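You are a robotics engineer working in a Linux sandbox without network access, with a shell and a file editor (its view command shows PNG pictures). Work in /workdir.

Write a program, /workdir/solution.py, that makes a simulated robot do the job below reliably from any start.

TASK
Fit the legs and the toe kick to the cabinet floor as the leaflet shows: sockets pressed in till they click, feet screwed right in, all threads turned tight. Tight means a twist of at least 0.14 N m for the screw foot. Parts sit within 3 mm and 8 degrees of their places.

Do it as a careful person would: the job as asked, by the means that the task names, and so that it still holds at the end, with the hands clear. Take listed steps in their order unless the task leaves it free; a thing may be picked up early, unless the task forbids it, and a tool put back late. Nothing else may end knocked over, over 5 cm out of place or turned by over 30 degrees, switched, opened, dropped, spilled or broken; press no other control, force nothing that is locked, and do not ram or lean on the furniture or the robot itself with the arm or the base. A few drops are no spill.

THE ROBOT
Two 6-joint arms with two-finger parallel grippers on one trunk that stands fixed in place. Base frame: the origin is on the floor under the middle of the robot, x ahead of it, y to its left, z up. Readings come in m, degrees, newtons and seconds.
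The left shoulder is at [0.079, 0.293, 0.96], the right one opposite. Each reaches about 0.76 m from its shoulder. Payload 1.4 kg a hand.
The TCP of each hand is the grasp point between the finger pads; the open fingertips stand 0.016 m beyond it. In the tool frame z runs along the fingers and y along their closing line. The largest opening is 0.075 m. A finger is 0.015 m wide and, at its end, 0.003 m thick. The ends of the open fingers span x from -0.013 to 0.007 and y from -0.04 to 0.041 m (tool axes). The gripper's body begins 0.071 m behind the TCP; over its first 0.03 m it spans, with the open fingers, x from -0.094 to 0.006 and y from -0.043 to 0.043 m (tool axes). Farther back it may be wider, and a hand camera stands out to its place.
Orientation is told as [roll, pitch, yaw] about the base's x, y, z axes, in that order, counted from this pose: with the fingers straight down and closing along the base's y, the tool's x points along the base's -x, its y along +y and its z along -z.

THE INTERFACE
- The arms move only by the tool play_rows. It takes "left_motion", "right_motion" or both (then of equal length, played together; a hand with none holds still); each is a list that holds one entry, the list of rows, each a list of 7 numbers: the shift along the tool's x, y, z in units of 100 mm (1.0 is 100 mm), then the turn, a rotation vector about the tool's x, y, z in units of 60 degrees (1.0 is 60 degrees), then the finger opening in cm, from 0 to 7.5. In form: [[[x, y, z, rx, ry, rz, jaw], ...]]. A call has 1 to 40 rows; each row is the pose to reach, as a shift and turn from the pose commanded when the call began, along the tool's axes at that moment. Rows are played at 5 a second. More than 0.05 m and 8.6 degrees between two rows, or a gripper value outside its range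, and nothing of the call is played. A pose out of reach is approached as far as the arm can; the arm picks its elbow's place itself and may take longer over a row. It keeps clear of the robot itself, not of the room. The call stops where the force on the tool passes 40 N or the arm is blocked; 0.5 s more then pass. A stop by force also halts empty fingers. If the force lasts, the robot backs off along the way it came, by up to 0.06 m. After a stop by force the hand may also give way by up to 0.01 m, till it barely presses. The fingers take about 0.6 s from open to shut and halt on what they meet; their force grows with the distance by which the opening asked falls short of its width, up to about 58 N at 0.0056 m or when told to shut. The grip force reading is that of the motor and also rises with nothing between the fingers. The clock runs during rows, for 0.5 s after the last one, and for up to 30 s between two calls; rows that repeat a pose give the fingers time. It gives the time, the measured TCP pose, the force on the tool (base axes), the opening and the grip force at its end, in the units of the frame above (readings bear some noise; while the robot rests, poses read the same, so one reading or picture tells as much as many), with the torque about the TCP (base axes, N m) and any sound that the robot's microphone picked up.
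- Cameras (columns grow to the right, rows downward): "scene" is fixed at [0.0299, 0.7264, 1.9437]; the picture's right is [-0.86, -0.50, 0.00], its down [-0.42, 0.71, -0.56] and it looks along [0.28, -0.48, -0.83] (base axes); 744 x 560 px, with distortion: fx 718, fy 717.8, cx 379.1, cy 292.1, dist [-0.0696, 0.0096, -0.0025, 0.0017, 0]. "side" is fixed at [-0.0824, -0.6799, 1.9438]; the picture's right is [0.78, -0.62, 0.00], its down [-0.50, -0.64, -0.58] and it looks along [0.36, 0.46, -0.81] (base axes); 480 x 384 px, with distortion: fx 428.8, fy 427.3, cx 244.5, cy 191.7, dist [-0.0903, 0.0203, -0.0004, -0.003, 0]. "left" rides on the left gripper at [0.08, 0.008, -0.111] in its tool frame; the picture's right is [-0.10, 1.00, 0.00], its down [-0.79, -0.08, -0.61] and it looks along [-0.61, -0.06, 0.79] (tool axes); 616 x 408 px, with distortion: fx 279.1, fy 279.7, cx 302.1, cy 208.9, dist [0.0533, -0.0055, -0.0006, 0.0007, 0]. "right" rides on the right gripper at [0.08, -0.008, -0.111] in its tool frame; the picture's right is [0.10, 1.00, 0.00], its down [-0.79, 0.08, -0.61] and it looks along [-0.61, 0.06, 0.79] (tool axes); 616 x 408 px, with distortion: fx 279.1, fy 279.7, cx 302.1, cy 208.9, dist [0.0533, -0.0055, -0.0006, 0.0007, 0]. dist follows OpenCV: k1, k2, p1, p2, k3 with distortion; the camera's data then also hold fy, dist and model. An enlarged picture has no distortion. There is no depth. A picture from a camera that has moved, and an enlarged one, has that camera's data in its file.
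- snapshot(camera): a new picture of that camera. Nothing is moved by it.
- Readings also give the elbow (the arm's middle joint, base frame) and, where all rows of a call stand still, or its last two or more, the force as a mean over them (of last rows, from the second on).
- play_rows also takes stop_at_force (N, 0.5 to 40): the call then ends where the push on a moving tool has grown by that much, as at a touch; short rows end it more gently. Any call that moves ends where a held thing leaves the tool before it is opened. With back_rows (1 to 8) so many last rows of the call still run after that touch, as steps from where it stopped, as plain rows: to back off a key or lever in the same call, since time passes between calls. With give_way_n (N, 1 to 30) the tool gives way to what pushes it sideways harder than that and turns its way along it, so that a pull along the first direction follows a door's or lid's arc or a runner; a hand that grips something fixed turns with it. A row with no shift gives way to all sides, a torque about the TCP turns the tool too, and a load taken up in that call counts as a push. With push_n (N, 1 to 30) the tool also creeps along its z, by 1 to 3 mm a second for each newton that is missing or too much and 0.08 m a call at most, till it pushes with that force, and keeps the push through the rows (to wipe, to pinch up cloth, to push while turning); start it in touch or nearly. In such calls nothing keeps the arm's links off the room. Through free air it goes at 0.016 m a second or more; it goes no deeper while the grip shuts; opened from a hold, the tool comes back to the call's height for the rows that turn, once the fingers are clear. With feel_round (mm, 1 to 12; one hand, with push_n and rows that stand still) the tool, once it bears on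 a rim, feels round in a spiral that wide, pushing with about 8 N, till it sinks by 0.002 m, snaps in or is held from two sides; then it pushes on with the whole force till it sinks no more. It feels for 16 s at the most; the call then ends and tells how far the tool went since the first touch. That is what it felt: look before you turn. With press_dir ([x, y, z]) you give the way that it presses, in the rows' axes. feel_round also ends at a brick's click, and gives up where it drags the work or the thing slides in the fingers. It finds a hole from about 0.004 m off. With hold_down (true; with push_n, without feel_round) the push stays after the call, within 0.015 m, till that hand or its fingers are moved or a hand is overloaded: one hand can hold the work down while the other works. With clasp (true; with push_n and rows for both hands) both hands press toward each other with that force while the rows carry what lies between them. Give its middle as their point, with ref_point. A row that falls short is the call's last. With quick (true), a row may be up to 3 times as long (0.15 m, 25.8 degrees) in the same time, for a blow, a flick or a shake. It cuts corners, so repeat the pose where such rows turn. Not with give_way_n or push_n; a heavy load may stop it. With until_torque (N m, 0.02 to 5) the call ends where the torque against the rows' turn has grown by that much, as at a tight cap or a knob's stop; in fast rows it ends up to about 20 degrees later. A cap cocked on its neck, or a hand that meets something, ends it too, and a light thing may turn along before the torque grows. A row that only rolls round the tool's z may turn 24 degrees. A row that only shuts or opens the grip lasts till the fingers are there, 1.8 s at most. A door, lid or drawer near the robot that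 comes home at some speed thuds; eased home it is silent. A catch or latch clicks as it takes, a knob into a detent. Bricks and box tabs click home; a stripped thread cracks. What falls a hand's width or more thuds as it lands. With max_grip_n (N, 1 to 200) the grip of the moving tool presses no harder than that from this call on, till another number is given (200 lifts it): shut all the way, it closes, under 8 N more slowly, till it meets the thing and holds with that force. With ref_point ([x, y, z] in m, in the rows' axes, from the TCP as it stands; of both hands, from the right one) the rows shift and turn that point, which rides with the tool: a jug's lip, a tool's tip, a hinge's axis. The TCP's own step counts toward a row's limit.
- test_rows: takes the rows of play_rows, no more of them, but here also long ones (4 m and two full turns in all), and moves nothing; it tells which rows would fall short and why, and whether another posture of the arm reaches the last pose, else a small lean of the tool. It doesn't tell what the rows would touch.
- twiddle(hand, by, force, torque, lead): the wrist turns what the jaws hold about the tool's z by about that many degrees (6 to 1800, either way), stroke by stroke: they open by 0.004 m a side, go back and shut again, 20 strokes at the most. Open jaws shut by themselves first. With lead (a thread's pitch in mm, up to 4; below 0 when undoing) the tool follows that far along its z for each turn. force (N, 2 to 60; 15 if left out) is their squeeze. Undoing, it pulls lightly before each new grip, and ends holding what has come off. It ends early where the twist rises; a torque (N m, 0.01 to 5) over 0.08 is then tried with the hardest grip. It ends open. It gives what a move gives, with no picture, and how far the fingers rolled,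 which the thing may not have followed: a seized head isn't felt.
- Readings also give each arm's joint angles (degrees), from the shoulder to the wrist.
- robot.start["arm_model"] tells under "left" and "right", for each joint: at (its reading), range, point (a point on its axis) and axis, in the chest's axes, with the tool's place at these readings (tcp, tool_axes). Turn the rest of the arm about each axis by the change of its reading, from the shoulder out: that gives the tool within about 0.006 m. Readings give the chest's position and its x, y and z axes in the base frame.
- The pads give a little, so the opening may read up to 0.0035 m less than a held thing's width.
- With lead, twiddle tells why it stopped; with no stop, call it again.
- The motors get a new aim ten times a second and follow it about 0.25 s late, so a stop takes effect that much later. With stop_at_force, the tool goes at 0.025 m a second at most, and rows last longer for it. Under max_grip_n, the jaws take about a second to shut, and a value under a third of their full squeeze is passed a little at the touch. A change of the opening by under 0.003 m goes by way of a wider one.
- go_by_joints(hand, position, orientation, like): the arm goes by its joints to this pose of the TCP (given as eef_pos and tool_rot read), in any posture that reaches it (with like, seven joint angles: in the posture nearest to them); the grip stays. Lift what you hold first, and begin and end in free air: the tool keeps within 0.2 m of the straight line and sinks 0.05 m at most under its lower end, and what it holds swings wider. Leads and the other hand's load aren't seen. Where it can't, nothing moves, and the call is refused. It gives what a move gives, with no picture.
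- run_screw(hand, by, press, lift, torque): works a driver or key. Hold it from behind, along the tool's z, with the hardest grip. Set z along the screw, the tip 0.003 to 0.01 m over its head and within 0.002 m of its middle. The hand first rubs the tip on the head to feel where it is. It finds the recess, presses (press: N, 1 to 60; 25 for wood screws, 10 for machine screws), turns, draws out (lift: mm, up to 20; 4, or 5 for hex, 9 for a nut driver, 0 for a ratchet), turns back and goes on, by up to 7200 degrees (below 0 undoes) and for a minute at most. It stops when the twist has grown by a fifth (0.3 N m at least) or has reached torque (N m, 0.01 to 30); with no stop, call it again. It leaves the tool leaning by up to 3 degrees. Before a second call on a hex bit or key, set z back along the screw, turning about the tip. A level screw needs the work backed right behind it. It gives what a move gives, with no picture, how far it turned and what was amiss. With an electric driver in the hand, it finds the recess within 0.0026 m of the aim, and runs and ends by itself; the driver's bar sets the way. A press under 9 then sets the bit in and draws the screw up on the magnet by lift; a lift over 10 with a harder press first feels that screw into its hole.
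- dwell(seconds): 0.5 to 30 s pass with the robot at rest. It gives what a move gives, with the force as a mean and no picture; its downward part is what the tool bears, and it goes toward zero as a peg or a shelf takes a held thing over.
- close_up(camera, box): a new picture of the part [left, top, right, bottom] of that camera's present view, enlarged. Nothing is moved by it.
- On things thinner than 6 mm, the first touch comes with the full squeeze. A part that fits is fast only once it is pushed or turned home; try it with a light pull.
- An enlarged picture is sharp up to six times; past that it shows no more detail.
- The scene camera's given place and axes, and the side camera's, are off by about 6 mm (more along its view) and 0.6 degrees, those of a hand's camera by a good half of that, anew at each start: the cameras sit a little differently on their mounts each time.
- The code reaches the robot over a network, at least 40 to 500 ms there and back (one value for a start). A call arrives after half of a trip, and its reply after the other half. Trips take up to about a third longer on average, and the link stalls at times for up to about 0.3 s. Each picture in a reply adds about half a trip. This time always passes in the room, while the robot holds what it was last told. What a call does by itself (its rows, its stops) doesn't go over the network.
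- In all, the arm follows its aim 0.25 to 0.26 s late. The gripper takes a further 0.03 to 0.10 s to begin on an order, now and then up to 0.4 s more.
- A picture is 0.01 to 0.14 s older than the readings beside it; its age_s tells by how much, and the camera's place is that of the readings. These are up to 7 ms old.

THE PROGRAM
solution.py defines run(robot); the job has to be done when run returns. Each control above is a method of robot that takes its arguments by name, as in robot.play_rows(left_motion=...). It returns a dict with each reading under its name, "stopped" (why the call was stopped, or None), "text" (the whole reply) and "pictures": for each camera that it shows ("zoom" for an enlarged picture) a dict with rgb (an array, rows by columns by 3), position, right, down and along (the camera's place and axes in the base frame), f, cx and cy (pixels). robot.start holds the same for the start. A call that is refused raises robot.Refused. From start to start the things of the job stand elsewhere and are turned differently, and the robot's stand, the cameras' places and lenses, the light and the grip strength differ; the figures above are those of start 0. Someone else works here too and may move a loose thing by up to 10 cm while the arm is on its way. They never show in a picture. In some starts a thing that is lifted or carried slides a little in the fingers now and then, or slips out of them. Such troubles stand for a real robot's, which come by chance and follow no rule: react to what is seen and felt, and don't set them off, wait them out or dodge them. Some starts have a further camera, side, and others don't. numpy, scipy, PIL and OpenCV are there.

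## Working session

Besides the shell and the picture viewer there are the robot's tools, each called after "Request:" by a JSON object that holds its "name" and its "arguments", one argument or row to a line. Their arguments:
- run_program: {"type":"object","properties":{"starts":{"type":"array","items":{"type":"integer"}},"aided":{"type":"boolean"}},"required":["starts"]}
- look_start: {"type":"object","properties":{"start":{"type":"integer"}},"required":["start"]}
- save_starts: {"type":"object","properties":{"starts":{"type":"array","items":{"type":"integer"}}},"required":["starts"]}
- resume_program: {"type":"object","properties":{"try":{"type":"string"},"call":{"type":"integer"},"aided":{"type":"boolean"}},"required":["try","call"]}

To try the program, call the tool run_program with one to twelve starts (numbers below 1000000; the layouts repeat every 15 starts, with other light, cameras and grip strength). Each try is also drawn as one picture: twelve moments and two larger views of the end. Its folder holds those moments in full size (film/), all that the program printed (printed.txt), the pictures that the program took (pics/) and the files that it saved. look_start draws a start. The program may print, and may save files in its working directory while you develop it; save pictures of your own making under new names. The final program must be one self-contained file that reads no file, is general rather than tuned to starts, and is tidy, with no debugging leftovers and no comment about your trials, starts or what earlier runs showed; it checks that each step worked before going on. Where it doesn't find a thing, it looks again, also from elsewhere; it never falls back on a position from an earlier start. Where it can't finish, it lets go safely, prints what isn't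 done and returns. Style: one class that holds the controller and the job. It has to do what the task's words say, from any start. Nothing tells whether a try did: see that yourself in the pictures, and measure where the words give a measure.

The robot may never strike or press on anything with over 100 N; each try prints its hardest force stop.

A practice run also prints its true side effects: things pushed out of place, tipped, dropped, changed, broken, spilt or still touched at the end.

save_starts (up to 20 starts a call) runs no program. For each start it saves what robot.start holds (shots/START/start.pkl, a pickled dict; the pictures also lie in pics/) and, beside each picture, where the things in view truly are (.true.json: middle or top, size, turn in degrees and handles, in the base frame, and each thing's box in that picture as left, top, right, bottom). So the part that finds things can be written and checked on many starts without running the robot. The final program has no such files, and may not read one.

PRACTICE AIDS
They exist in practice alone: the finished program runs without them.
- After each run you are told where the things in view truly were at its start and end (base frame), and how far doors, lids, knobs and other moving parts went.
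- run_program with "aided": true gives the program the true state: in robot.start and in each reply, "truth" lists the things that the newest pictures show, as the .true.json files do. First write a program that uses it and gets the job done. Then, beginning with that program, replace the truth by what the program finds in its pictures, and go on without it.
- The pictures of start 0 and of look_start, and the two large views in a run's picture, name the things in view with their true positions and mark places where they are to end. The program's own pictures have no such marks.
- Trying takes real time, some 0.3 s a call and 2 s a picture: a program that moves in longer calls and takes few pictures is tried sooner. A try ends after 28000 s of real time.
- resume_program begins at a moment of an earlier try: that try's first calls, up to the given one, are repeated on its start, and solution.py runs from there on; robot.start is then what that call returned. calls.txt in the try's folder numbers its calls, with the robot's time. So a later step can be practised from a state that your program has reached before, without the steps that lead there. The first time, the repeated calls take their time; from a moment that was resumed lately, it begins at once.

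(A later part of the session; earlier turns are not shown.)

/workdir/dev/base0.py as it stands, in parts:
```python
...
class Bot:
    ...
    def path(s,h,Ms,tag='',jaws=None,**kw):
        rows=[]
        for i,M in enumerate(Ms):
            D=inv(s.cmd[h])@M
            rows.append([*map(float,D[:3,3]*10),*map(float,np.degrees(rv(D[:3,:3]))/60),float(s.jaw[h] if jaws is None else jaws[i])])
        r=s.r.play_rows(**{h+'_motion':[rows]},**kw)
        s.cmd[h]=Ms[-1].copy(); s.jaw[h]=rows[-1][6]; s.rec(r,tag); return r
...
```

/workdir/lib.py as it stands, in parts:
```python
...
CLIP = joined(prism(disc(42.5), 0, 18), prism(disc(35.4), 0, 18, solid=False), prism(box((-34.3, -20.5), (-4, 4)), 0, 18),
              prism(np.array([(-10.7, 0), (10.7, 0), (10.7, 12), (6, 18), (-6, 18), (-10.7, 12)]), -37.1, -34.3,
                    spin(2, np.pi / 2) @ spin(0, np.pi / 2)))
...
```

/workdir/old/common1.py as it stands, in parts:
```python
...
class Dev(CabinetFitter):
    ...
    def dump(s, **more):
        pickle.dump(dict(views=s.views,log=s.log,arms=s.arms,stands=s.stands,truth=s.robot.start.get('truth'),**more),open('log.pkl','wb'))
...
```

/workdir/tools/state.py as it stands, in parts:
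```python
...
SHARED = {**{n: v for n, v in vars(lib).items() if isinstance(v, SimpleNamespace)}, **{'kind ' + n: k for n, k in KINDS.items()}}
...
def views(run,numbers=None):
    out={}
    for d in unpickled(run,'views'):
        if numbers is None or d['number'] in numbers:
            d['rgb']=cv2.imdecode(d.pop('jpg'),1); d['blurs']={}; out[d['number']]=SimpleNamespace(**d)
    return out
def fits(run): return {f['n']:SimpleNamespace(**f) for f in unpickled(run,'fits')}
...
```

```bash
cd /workdir; cat src/n_kick.py src/z_run.py; cat dev/common.py; cat tools/state.py | head -40
```

```text
    # -------------------------------------------------------------------------------------------- the toe kick

    def room_shift(self):
        """The shift of the floor that best lets the toe kick stand on it clear of the robot's slab; None if none is needed.
        Nothing may be in the floor's way but a holder, which gives way a little."""
        ready = carry(KICK_READY, KICK.edges[::2, :3])
        if distances(ready, [self.slab()]).min() > 6 * MM:
            return None
        ways = lattice((-100, 100), (-100, 100), (0, 0), 4)[:, :3]
        costs = np.linalg.norm(ways, axis=1) + 4 * np.maximum(12 * MM - distances(ready + ways[:, None], [self.slab()]).min(1), 0)
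        beside = [(thing.kind.shape, thing.pose) for thing in self.loose if not self.on_floor(thing)]
        for shape, pose in beside + [body for body in self.fixtures.values() if body[0] is not BENCH]:
            points = carry(pose, shape.edges[::3, :3]) * (1, 1, 0)
            outside = np.maximum(np.subtract((FLOOR_X[0], FLOOR_Y[0]), points[:, :2] - ways[:, None, :2]),
                                 np.subtract(points[:, :2] - ways[:, None, :2], (FLOOR_X[1], FLOOR_Y[1])))
            pushed = np.maximum(2 * MM - outside.max(2).min(1), 0)
            costs += np.where(pushed > 35 * MM * (shape is HOLDER), 1 + pushed, pushed)
        way = ways[costs.argmin()]
        return way if np.linalg.norm(way) > 5 * MM else None

    def drag_floor(self, way):
        """Draws the floor some way over the bench by the foremost socket that a hand can take along, best with a pad
        behind it, and presses that socket down again."""
        self.drags += 1
        legs, poses = np.argsort(-LEGS @ way[:2]), grasps("socket")[0]
        tables = []
        for rank, socket in enumerate(self.fitted["socket", leg] for leg in legs):
            table = sum(grasp_table(self.arms, socket.kind, pose @ socket.pose, self.bodies(socket)) for pose in (np.eye(4), shift(*way)))
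            tables.append(table + 30 * rank - 20 * np.abs((socket.pose @ poses)[..., :3, 1] @ unit(way)))
        if np.isinf(tables).all():
            raise RuntimeError("no socket can be reached to shift the floor")
        rank, number, *best = np.unravel_index(np.argmin(tables), np.shape(tables))
        arm, socket = self.arms[number], self.fitted["socket", legs[rank]]
        arm.gap, hand = socket.kind.width + SPARE, socket.pose @ poses[tuple(best)]
        self.travel(arm, joints_for(arm, shift(z=RISE) @ hand)[0])
        self.close_on(arm, socket, hand)
        self.fitted["socket", legs[rank]], arm.load = socket, None
        self.surveyed, hand, trail = False, self.pose(arm), arm.trail
        for share in np.minimum(np.linspace(0.1, 1.6, 11), 1):
            self.move(arm, shift(*share * way) @ hand, 0.15)
            left = np.linalg.norm(way) - (self.pose(arm) - hand)[:3, 3] @ unit(way)
            if left < 2 * MM or np.linalg.norm(self.reading[f"{arm.name}_force"][:2]) > DRAG_FORCE:
                break
            self.trim(arm, 0.7)
        arm.trail = trail
        self.play(arm, arm.joints[None])
        end = self.pose(arm) @ inverse(hand) @ socket.pose
        self.refer_to(level(*end[:2, 3], socket.kind.seat, heading(end)) @ inverse(socket.pose))
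        self.play(arm, arm.joints + np.outer((0.3, 0.6, 1, 1), self.leaning(arm, -UP * CLICK_FORCE, socket.pose[:3, 3])))
        self.release(arm, RISE)

    def kick_grasp(self, kick, goal):
        """The arm and the grasp, at the middle of the toe kick's upper edge, that best take it to a goal. To reach it
        the hand may lean across it; it rights itself in the fingers. Gives the leaning grasp and the righted one."""
        side, pitch, tilt = np.array(list(itertools.product((-90, 90), range(-20, 41, 5), range(0, 37, 3)))).T * DEG
        edge, upright = shift(-kick.kind.width / 2, 0, kick.kind.grip), grasp_poses(np.zeros(3), side, pitch, BACKS[0])
        leaning, righted = edge @ spin(1, -tilt) @ upright, edge @ upright
        costs = np.array([pose_costs(arm, kick.pose @ leaning, KICK_GAP, self.bodies(kick), askew=45 * DEG)
                          + pose_costs(arm, goal @ righted, KICK_GAP, self.bodies(kick)) + (tilt / (8 * DEG)) ** 2 + 3 * pitch ** 2
                          for arm in self.arms])
        costs += self.random.uniform(0, min(self.setbacks, 3), costs.shape)
        number, best = np.unravel_index(costs.argmin(), costs.shape)
        if np.isinf(costs.min()):
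            raise RuntimeError("the toe kick can't be reached")
        return self.arms[number], leaning[best], righted[best]

    def see_kick(self, guess, spreads, screens):
        """The fit of the toe kick near a pose in the fixed cameras; None where they show too little of that place."""
        views = [self.photo(name, carry(guess, KICK.corners), 0.08) for name in self.stands]
        fit = best_of(fit_shape(views, KICK, guess, spread, screens, 6) for spread in spreads)
        return fit if fit and shows_enough(fit, KINDS["toe kick"]) else None

    def see_standing(self, kick):
        """Measures the standing toe kick anew. Tells whether it was seen."""
        height = max(ground_height(middle_of(kick)[None], self.grounds()[:1])[0], STAND_TOP)
        kick.pose = level(*kick.pose[:2, 3], height, heading(kick.pose))
        spreads = [resting_spread(kick.pose, size * MM, 0.2 * MM, 1.2 * DEG, 0, 0.15 * DEG) for size in (2.5, 7)]
        fit = self.see_kick(kick.pose, spreads, [*self.grounds(), *self.screens(kick)])
        if fit and fit.score > FOUND:
            kick.pose = fit.pose
        return fit and fit.score > FOUND

    def regard_kick(self, arm):
        """Measures how the toe kick hangs in the hand, whose own camera sees it only edge on."""
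        if not self.holds(arm):
            raise RuntimeError("the toe kick has left the hand")
        for _ in range(2):
            guess = self.load_pose(arm)
            fit = self.see_kick(guess, [held_spread(arm.load, scale) for scale in (1, 3)], self.screens())
            if fit and fit.score > FOUND:
                arm.load.grip = inverse(self.pose(arm)) @ fit.pose
            if not fit or fit.score > SURE or apart(fit.pose, guess) < 2 * MM:
                return

    def take_kick(self, kick, goal):
        """Takes the toe kick and lifts it free. Gives the arm."""
        arm, leaning, righted = self.kick_grasp(kick, goal)
        arm.gap = KICK_GAP
        self.travel(arm, joints_for(arm, shift(z=RISE) @ kick.pose @ leaning)[0])
        self.see_standing(kick)
        spread = np.r_[4 * MM, 0.3 * MM, 0.2 * MM, 0.05 * DEG, 0.2 * DEG, 1 * DEG]
        fit = fit_shape([self.photo(arm.name)], KICK, kick.pose, spread, self.screens(kick))
        if not fit or fit.score < FOUND:
            raise RuntimeError("the toe kick isn't where it was seen")
        kick.pose, hand = fit.pose, fit.pose @ leaning
        self.close_on(arm, kick, hand)
        arm.load.grip = inverse(righted @ from_twist(to_twist(inverse(arm.load.grip @ leaning)) * (1, 0, 1, 0, 1, 0)))
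        arm.trail = arm.trail + self.leaning(arm, UP * KICK_WEIGHT, hand[:3, 3])
        self.move(arm, shift(z=RISE) @ hand, 0.25)
        self.regard_kick(arm)
        return arm

    def put_kick(self, arm):
        """Stands the toe kick in the hand on the floor, in front of the legs."""
        self.travel(arm, self.load_joints(arm, shift(z=35 * MM) @ KICK_READY))
        self.trim(arm)
        self.regard_kick(arm)
        self.move(arm, shift(z=12 * MM) @ KICK_READY @ inverse(arm.load.grip), 0.2)
        self.settle(arm, 1.5 * MM)
        self.move(arm, shift(z=-1 * MM) @ KICK_READY @ inverse(arm.load.grip), 0.06)
        self.bear(arm, shift(z=-2 * MM) @ KICK_READY, KICK_WEIGHT)
        self.leave_kick(arm)

    def leave_kick(self, arm):
        """Lets go of the toe kick where it stands on the floor."""
        here = self.load_pose(arm)
        kick = SimpleNamespace(kind=arm.load.kind, pose=level(*here[:2, 3], FLOOR_TOP, heading(here)))
        self.loose.append(kick)
        arm.trail = arm.trail - self.leaning(arm, UP * KICK_WEIGHT, self.pose(arm)[:3, 3])
        self.release(arm, RISE + 10 * MM)
        self.park(arm)
        if not self.see_standing(kick):
            raise RuntimeError("the toe kick isn't seen standing")

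    def stand_kick(self, kick):
        self.put_kick(self.take_kick(kick, KICK_READY))

    def see_tabs(self):
        """Where the middle between the clips' tabs is."""
        tabs = []
        for clip in (self.fitted["clip", leg] for leg in FRONT_LEGS):
            views = [self.photo(name, carry(clip.pose, CLIP.corners), 0.5) for name in self.stands]
            fit = fit_shape(views, CLIP, clip.pose, np.r_[1 * MM, 1 * MM, 0.1 * MM, 1e-3, 1e-3, 3 * DEG], self.screens(clip))
            clip.pose = fit.pose if fit and fit.score > FOUND else clip.pose
            tabs.append(carry(clip.pose, [(-37.1 * MM, 0, 0)])[0])
        return np.mean(tabs, 0)

    def hang_kick(self):
        """Does the next thing towards having the toe kick on the tabs, or sees that it is there."""
        for arm in self.arms:
            self.park(arm)
        self.follow_floor()
        kick = next(iter(self.things("toe kick")), None)
        if not kick:
            raise RuntimeError("the toe kick isn't to be seen standing")
        if apart(kick.pose, KICK_READY) > 35 * MM:
            return self.stand_kick(kick)
        seen, channels = self.see_standing(kick), np.array([(0, 0.12, 0), (0, -0.12, 0)])
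        misses = np.abs(carry(kick.pose, channels) - carry(KICK_HOME, channels))
        self.kick_hung = seen and misses[:, 0].max() < 3.2 * MM and misses[:, 1].max() < (1.8 + 0.2 * self.hangings) * MM
        if not self.kick_hung:
            home = shift(*self.see_tabs()[:2], FLOOR_TOP)
            arm = self.take_kick(kick, KICK_HOME)
            self.feel_onto_tabs(arm, home)
            self.centre_kick(arm)
            self.hangings += 1
            self.leave_kick(arm)

    def feel_onto_tabs(self, arm, home):
        """Tries wherever the channels most likely meet the tabs, until the toe kick slides down."""
        offsets = np.arange(-20, 21) * 0.4 * MM
        belief, drift = np.exp(-(offsets / MM) ** 2 / 3) + 0.05 * np.exp(-(offsets / MM) ** 2 / 24), 0.0
        for number in range(9):
            aim = offsets[ndimage.gaussian_filter1d(belief, 3).argmax()]
            over = shift(y=aim - drift, z=KICK_LIFT) @ home
            self.move(arm, shift(x=-15 * MM, z=15 * MM) @ over @ inverse(arm.load.grip), 0.3)
            if number:
                self.regard_kick(arm)
            stuck = self.slide_kick(arm, over)
            if stuck is None:
                return
            reached = stuck[1, 3] - home[1, 3]
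            drift = np.clip(drift + 0.5 * (reached - aim), -3 * MM, 3 * MM)
            belief *= 1 - 0.7 / (1 + np.exp((np.abs(offsets - reached) - 1.5 * MM) / (0.3 * MM)))
        raise RuntimeError("the toe kick doesn't go down on the tabs")

    def slide_kick(self, arm, over):
        """Leans the toe kick's back lightly against the tabs and lowers it to the floor. Where it sticks, it is lifted
        again, and that pose is given."""
        for back, share in ((9 * MM, 0.8), (3 * MM, 0.6)):
            self.move(arm, shift(x=-back, z=back) @ over @ inverse(arm.load.grip), 0.12)
            self.trim(arm, share)
        push, down = self.leaning(arm, np.array([1.5, 0, 0]), over[:3, 3]), self.leaning(arm, -UP * 2, self.pose(arm)[:3, 3])
        self.follow(arm, self.load_joints(arm, over) + np.outer((0.3, 0.6, 1), push))
        start = over
        for drop, least in ((17 * MM, 11 * MM), (KICK_LIFT + 3 * MM, KICK_LIFT - 5 * MM)):
            end = shift(z=-drop) @ over
            self.follow(arm, self.load_joints(arm, blend(start, end, np.linspace(0.15, 1, 7))) + push + down)
            start, here = end, self.load_pose(arm)
            if here[2, 3] > over[2, 3] - least:
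                self.follow(arm, self.load_joints(arm, blend(here, shift(z=5 * MM) @ over, np.linspace(0, 1, 5))))
                return here
        return None

    def centre_kick(self, arm):
        """Shifts the hung toe kick along its length, the clips turning with it, until it is flush with the floor's sides."""
        self.play(arm, arm.joints[None])
        self.regard_kick(arm)
        goal = self.pose(arm)[1, 3] - self.load_pose(arm)[1, 3]
        for _ in range(6):
            miss = goal - self.pose(arm)[1, 3]
            if abs(miss) > 0.8 * MM:
                self.move(arm, shift(y=np.clip(miss, -2.5 * MM, 2.5 * MM)) @ true_pose(arm, arm.aim), 0.1)

    # ------------------------------------------------------------------------------------------------- the job

    def clear_view(self, middle):
        self.choose_parks(middle)
        for arm in self.arms:
            self.park(arm)
            self.renew_order(arm)

    def prepare(self):
        """Finds the floor and the leaflet, and learns the arms' errors."""
        if not self.framed:
            self.clear_view((0.42, 0, 0))
            self.find_floor()
        self.clear_view((0, 0, 0))
        if "leaflet" not in self.fixtures:
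            self.find_leaflet()
        for arm in self.arms:
            if len(arm.sightings) < 5:
                self.calibrate(arm)
        self.ready = True

    def let_go(self, arm):
        """After a setback: sets down what the hand still holds, or just opens it, and rises clear."""
        if self.holds(arm) and not hasattr(arm.load, "troubled"):
            arm.load.troubled, kind = True, arm.load.kind
            height = 60 * MM if kind.large else kind.entry + HOVER
            self.move(arm, shift(z=max(height - self.load_pose(arm)[2, 3], 5 * MM)) @ self.pose(arm), 0.3)
            if kind.large:
                self.put_kick(arm)
            else:
                self.set_down(arm, self.prospects(kind, True, False, (), ()))
        arm.load = None
        if self.pose(arm)[2, 3] < 0.17:
            arm.trail = np.zeros(6)
            self.play(arm, arm.joints[None])
            self.set_gap(arm, arm.gap or self.width(arm) + SPARE)
            self.follow(arm, self.rows_along(arm, way_up(arm, arm.aim, 0.18 - self.pose(arm)[2, 3], 0), 0.5))

    def still_to_do(self):
        steps = [f"{len(self.open_legs(name))} x {name}" for name in LEG_PARTS if self.open_legs(name)]
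        steps += [f"{len(LEGS) - len(self.tight)} x screwing a foot tight"] * (len(self.tight) < len(LEGS))
        return steps + ["the toe kick"] * (not self.kick_hung)

    def next_step(self):
        """Does the next thing in the leaflet's order."""
        slack = [leg for name, leg in self.fitted if name == "foot" and leg not in self.tight]
        names = [name for name in LEG_PARTS if self.open_legs(name)]
        way = self.room_shift() if names[:1] == ["tube"] and self.drags < 4 else None
        if way is not None:
            self.drag_floor(way)
        elif slack:
            self.screw(slack[0])
        elif names:
            self.advance(names[0])
        else:
            self.hang_kick()

    def work(self):
        """Works through the job; after each setback it lets go, looks at everything anew and goes on from there."""
        steps = 0
        while self.still_to_do() and self.setbacks <= MOST_SETBACKS and steps < MOST_STEPS:
            try:
                if self.surveyed:
                    steps += 1
                    self.next_step()
                else:
                    for arm in self.arms:
                        self.let_go(arm)
                    if not self.ready:
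                        self.prepare()
                    self.survey()
                    self.surveyed = True
            except (RuntimeError, ValueError, self.robot.Refused) as trouble:
                self.setbacks, self.surveyed = self.setbacks + 1, False
                print(f"Setback: {trouble}.")
        for arm in self.arms:
            for step in (self.let_go, self.let_go, self.park):
                try:
                    step(arm)
                except (RuntimeError, ValueError, self.robot.Refused) as trouble:
                    print(f"While clearing the {arm.name} hand: {trouble}.")
        print(f"Not done: {', '.join(self.still_to_do())}." if self.still_to_do() else "The legs and the toe kick are fitted.")


def run(robot):
    CabinetFitter(robot).work()


import pickle, time, os, glob, sys, traceback
np.set_printoptions(precision=2, suppress=True, linewidth=250)
def mmdeg(t): return (np.asarray(t) * np.r_[[1000] * 3, [1 / DEG] * 3]).round(1)
SHARED = {**{n: v for n, v in globals().items() if isinstance(v, SimpleNamespace)}, **{'kind ' + n: k for n, k in KINDS.items()}}
def shape_name(shape): return next((n for n, v in SHARED.items() if v is shape), '?')
class Saver(pickle.Pickler):
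    def persistent_id(s, o): return next((n for n, v in SHARED.items() if v is o), None) if isinstance(o, SimpleNamespace) else None
class Loader(pickle.Unpickler):
    def persistent_load(s, n): return SHARED[n]
class Counted:
    def __init__(s, robot): s.__dict__.update(r=robot, n=0)
    def __getattr__(s, k):
        a = getattr(s.r, k)
        if k in ('start', 'Refused'): return a
        def f(**kw): s.__dict__['n'] += 1; return a(**kw)
        return f
DEV = None
_fit_shape = fit_shape
def fit_shape(views, shape, guess, spread, screens=(), starts=4):
    fit = _fit_shape(views, shape, guess, spread, screens, starts)
    who = sys._getframe(1); names = []
    while who and len(names) < 3:
        if not who.f_code.co_name.startswith('<') and who.f_code.co_name != 'wrapped': names.append(who.f_code.co_name)
        who = who.f_back
    if DEV and names[0] not in ('search_view', 'check_open_legs', 'find_leaflet') and 'survey' not in names[:2] and 'rating' not in names and 'search_views' not in names:
        DEV.fits += 1
        d = None if not fit else mmdeg(np.r_[fit.pose[:3, 3] - guess[:3, 3], to_twist(fit.pose @ inverse(guess))[3:]])
        DEV.say(f'  fit{DEV.fits} {names[0]}<{names[1]} {shape_name(shape)} v{[v.number for v in views]}', *(() if not fit else ('moved', d, 'at', mmdeg(to_twist(fit.pose)), 'score %.2f n %d' % (fit.score, fit.count))))
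        Saver(DEV.fitfile).dump(dict(n=DEV.fits, who=names, shape=shape, guess=guess, spread=spread, screens=list(screens), starts=starts, views=[v.number for v in views], fit=fit)); DEV.fitfile.flush()
    return fit
class Dev(CabinetFitter):
    KEEP = ('stands', 'arms', 'fixtures', 'loose', 'fitted', 'tight', 'kick_hung', 'hangings', 'drags', 'doubts', 'floor_seen', 'surveyed', 'setbacks', 'random', 'ready', 'framed')
    def __init__(s, robot):
        global DEV
        DEV = s; s.logfile = open('log.txt', 'w'); s.fitfile = open('fits.pkl', 'wb'); s.viewfile = open('views.pkl', 'wb'); s.statefile = open('states.pkl', 'wb')
        s.fits = s.nviews = 0; s.t0 = time.time(); s.active = None
        super().__init__(Counted(robot))
    def say(s, *a): print('#%d %.1f' % (s.robot.n, s.reading['time_s']), *a, file=s.logfile, flush=True)
    def photo(s, name, *a, **k):
        v = super().photo(name, *a, **k); s.nviews += 1; v.number = s.nviews
        d = {k: x for k, x in vars(v).items() if k not in ('rgb', 'blurs')}; d['jpg'] = cv2.imencode('.jpg', v.rgb, [cv2.IMWRITE_JPEG_QUALITY, 96, cv2.IMWRITE_JPEG_SAMPLING_FACTOR, cv2.IMWRITE_JPEG_SAMPLING_FACTOR_444])[1]; d['time'] = s.reading['time_s']
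        Saver(s.viewfile).dump(d); s.viewfile.flush(); s.say(f'  view{v.number} {name}'); return v
    def call(s, control, **a):
        r = super().call(control, **a); s.last = (control, a, r)
        if control != 'play_rows': s.tell(s.arms[HANDS.index(a['hand'])])
        return r
    def play(s, arm, path, **o):
        r = super().play(arm, path, **o); s.tell(arm); return r
    def tell(s, arm):
        control, a, r = s.last; h = arm.name; R = s.reading
        extra = {k: R[k] for k in R if not k.startswith(('left', 'right', 'chest', 'stop')) and k not in ('text', 'pictures', 'time_s', 'truth')}
        who = sys._getframe(2); names = []
        while who and len(names) < 2:
            if who.f_code.co_name not in ('follow', 'play', 'wrapped', 'call'): names.append(who.f_code.co_name)
            who = who.f_back
        P = s.load_pose(arm) if arm.load else s.pose(arm); A = true_pose(arm, arm.aim)
        s.say('   ', h[0], '<'.join(names), len(a.get(h + '_motion', [[]])[0]), 'load' if arm.load else 'tcp', (P[:3, 3] * 1000).round(1), 'off', mmdeg(np.r_[s.pose(arm)[:3, 3] - A[:3, 3], to_twist(s.pose(arm) @ inverse(A))[3:]]),
              'F', np.array(R[h + '_force']), 'T', np.array(R[h + '_torque']), 'gap %.1f' % (s.width(arm) * 1000), R[h + '_finger_force'], 'q', (arm.joints / DEG).round().astype(int), 'e', ((arm.sent - arm.joints) / DEG).round(2), *([f'!! {r} {extra}'] if r or extra else []))
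    def save(s):
        Saver(s.statefile).dump((s.robot.n, {k: getattr(s, k) for k in s.KEEP if hasattr(s, k)})); s.statefile.flush()
    def next_step(s):
        s.save(); s.say('STEP', s.still_to_do()[0], 'real %.0f cpu %.0f' % (time.time() - s.t0, time.process_time()))
        super().next_step()
    def survey(s):
        s.save(); super().survey()
        s.say('SURVEY', [(t.kind.name, *(middle_of(t) * 1000).round().astype(int).tolist(), round(lean(t.pose) / DEG)) for t in s.loose], 'fitted', list(s.fitted), 'leaflet', mmdeg(to_twist(s.fixtures['leaflet'][1])))
    def calibrate(s, arm):
        super().calibrate(arm); e = arm.errors
        s.say('CALIB', arm.name, len(arm.sightings), 'zeros', e[ZEROS] / DEG, 'offset', hand_offset(e) * 1000, 'stand', mmdeg(e[STAND]), 'mount', mmdeg(e[MOUNT]))
    def drag_floor(s, way):
        s.say('GRASP drag', (way * 1000).round()); super().drag_floor(way)
    def refer_to(s, floor):
        s.say('RESULT floor moved', mmdeg(to_twist(floor))); super().refer_to(floor)
    def draw_nearer(s, nip):
        s.say('GRASP nip', nip.arm.name, nip.part.kind.name, (middle_of(nip.part) * 1000).round(), 'pitch %.0f' % (180 - lean(nip.hand) / DEG), 'joints', (joints_for(nip.arm, nip.hand)[0] / DEG).round(), 'way', (nip.way * 1000).round())
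        super().draw_nearer(nip)
    def close_on(s, arm, thing, hand):
        s.say('GRASP', arm.name, thing.kind.name, (middle_of(thing) * 1000).round(), 'pitch %.0f' % (180 - lean(hand) / DEG), 'joints', (joints_for(arm, hand)[0] / DEG).round())
        super().close_on(arm, thing, hand)
def noted(name):
    plain = getattr(Dev, name)
    def wrapped(s, *a, **k):
        try: r = plain(s, *a, **k)
        except Exception as e:
            if not hasattr(e, 'told'): e.told = True; s.say('TROUBLE in', name, repr(e), [f.name + ':%d' % f.lineno for f in traceback.extract_tb(e.__traceback__) if f.name != 'wrapped'])
            raise
        if name in ('feel_in', 'push_home', 'tighten', 'slide_kick', 'tap'): s.say('RESULT' if name != 'tap' else '  tap', name, (r * 1000).round(1) if name == 'tap' else mmdeg(to_twist(r)) if np.ndim(r) else r)
        return r
    setattr(Dev, name, wrapped)
for _n in 'feel_in push_home tighten slide_kick tap next_step survey prepare let_go'.split(): noted(_n)
def unpickled(fn):
    f = open(fn, 'rb')
    while True:
        try: yield Loader(f).load()
        except EOFError: return
def resumed(robot, run, call):
    """the fitter as it was at this call of an earlier try"""
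    n = int(run.split('start')[1]); now = robot.start; robot.start = pickle.load(open(f'/workdir/shots/{n % 15}/start.pkl', 'rb')) if not os.path.exists(f'/workdir/runs/{run}/start.pkl') else pickle.load(open(f'/workdir/runs/{run}/start.pkl', 'rb'))
    s = Dev(robot); s.reading = now; s.robot.__dict__['n'] = call
    vars(s).update([state for k, state in unpickled(f'/workdir/runs/{run}/states.pkl') if k == call][-1]); return s
import sys; sys.path.insert(0,'/workdir/tools')
from dv import *
import lib, glob
SHARED = {**{n: v for n, v in vars(lib).items() if isinstance(v, SimpleNamespace)}, **{'kind ' + n: k for n, k in KINDS.items()}}
class Loader(pickle.Unpickler):
    def persistent_load(s, n): return SHARED[n]
def unpickled(run,what):
    f = open(f'/workdir/runs/{run}/{what}.pkl', 'rb')
    while True:
        try: yield Loader(f).load()
        except EOFError: return
def views(run,numbers=None):
    out={}
    for d in unpickled(run,'views'):
        if numbers is None or d['number'] in numbers:
            d['rgb']=cv2.imdecode(d.pop('jpg'),1); d['blurs']={}; out[d['number']]=SimpleNamespace(**d)
    return out
def fits(run): return {f['n']:SimpleNamespace(**f) for f in unpickled(run,'fits')}
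def states(run): return list(unpickled(run,'states'))
def show(run,ns,which=0):
    F=fits(run); V=views(run,{n for k in ns for n in F[k].views}); ims=[]
    for k in ns:
        f=F[k]
        for n in f.views if which is None else f.views[which:which+1]:
            v=V[n]; im=bright(v.rgb); draw(im,v,f.shape,f.guess,(0,120,255),f.screens,0.7)
            if f.fit: draw(im,v,f.shape,f.fit.pose,(255,0,0),f.screens,0.9)
            cv2.putText(im,f'{run[4:]} fit{k} {f.who[0]} {f.fit.score if f.fit else 0:.2f}',(5,18),0,0.55,(0,255,0),2); ims.append(im)
    return ims
if __name__=='__main__':
    ims=[]
    for a in sys.argv[1:]:
        run,ns=a.split(':'); ims+=show(run,[int(n) for n in ns.split(',')],None)
    sheet(ims,min(len(ims),2 if len(ims)<=4 else 3),scale=1 if len(ims)<=4 else 0.8)
```

```bash
cd /workdir; cat tools/dv.py | head -40; cat > /tmp/tab1.py <<'EOF'
import sys; sys.path.insert(0,'/workdir/tools')
from state import *
import glob, os
out=[]
for run in sorted(os.path.basename(p) for p in glob.glob('/workdir/runs/02[12]_start*')+glob.glob('/workdir/runs/019_start*')):
    try: F=fits(run)
    except Exception as e: print(run,e); continue
    F=[f for f in F.values() if f.shape is CLIP and f.fit]
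    V=views(run,{n for f in F for n in f.views})
    for f in F:
        f.run=run; f.V=[{**{k:x for k,x in vars(V[n]).items() if k!='rgb'},'jpg':cv2.imencode('.jpg',V[n].rgb,[cv2.IMWRITE_JPEG_QUALITY,97])[1]} for n in f.views]; out.append(f)
    print(run,len(F),flush=True)
class Saver(pickle.Pickler):
    def persistent_id(s, o): return next((n for n, v in SHARED.items() if v is o), None) if isinstance(o, SimpleNamespace) else None
Saver(open('/workdir/shots/clipfits.pkl','wb')).dump(out)
EOF
export OMP_NUM_THREADS=1 OPENBLAS_NUM_THREADS=1; timeout 500 python3 /tmp/tab1.py | tr '\n' ' '; ls -la shots/clipfits.pkl; df -h /workdir | tail -1
```

```text
import sys,pickle; sys.path.insert(0,'/workdir')
from lib import *
from PIL import Image
np.set_printoptions(precision=4,suppress=True,linewidth=200)
def mmdeg(t): return (np.asarray(t) * np.r_[[1000] * 3, [1 / DEG] * 3]).round(2)
def load(run): 
    import glob
    return pickle.load(open(glob.glob(f'/workdir/runs/{run}*/log.pkl')[0],'rb'))
def bright(rgb,g=0.6): return np.ascontiguousarray((255*(rgb/255.)**g).astype(np.uint8))
def line(im,v,P,c=(255,0,0),closed=False):
    cv2.polylines(im,[(project(v,np.asarray(P,float))*8).round().astype(np.int32)],closed,c,1,cv2.LINE_AA,3)
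def dots(im,px,c=(255,0,0),r=1):
    for p in px: cv2.circle(im,tuple((p*8).round().astype(int)),int(r*8),c,-1,cv2.LINE_AA,3)
def sheet(ims,nc,fn='/tmp/a.png',scale=1):
    w=max(i.shape[1] for i in ims); h=max(i.shape[0] for i in ims); W=np.zeros((h*((len(ims)+nc-1)//nc),w*nc,3),np.uint8)
    for n,i in enumerate(ims): W[h*(n//nc):h*(n//nc)+i.shape[0],w*(n%nc):w*(n%nc)+i.shape[1]]=i
    if scale!=1: W=cv2.resize(W,None,fx=scale,fy=scale,interpolation=cv2.INTER_AREA)
    Image.fromarray(W).save(fn)
def wire(im,v,pose,pts,c=(255,0,0)):
    pts=np.array(pts,float); h=ConvexHull(pts); E={}
    for s,n in zip(h.simplices,h.equations):
        for a,b in((0,1),(1,2),(0,2)): E.setdefault(tuple(sorted((s[a],s[b]))),[]).append(n[:3])
    for e,n in E.items():
        if n[0]@n[1]<0.999: line(im,v,carry(pose,pts[list(e)]),c)
def boxpts(x,y,z): return np.array(list(itertools.product(x,y,z)))*MM
def prep(V):
    for v in V: v.blurs={}; v.screens=getattr(v,'screens',[])
    return V
def draw(im,v,shape,pose,c=(255,0,0),screens=(),r=1):
    rows=visible_edges(v,shape,pose,screens); dots(im,project(v,carry(pose,shape.edges[rows,:3])),c,r); return im
def fit_dims(make,dims,groups,spread,fixed=(),iters=6):
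    """groups: list of (views,pose); every view gets its own small camera slack"""
    dims=dict(dims); names=[k for k in dims if k not in fixed]
    items=[(v,P.copy()) for V,P in groups for v in V]
    for it in range(iters):
        S=make(**dims); D=[(make(**{**dims,k:dims[k]+1e-3}).edges[:,:3]-S.edges[:,:3])/1e-3 for k in names]
        A=[];b=[];n=len(items); out=[]
        for i,(v,P) in enumerate(items):
            f=fit_shape([v],S,P,spread if it==0 else spread*0.5); P[:]=f.pose; out.append(round(f.score,2))
            p=edge_profiles(v,S,P,2.5*MM if it<3 else 1.5*MM); o,w=edge_peaks(p); sg=(0.9 if it<2 else 0.5 if it<4 else 0.3)*MM
019_start45 17 019_start46 6 019_start48 12 019_start49 13 019_start51 12 019_start53 21 019_start54 23 019_start55 12 019_start56 5 019_start57 12 019_start58 20 019_start59 12 021_start52 13 021_start60 15 021_start61 20 021_start62 0 021_start64 15 021_start65 12 021_start67 0 021_start68 26 021_start69 19 021_start71 13 021_start72 18 021_start73 0 022_start60 18 022_start63 12 022_start66 30 022_start67 14 022_start70 13 022_start73 20 022_start74 0 022_start79 20 022_start83 21 022_start84 24 022_start86 16 022_start87 19 -rw-r--r-- 1 agent agent 53302207 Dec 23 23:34 shots/clipfits.pkl
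/dev/vda        252G  7.3G   74G   9% /
```

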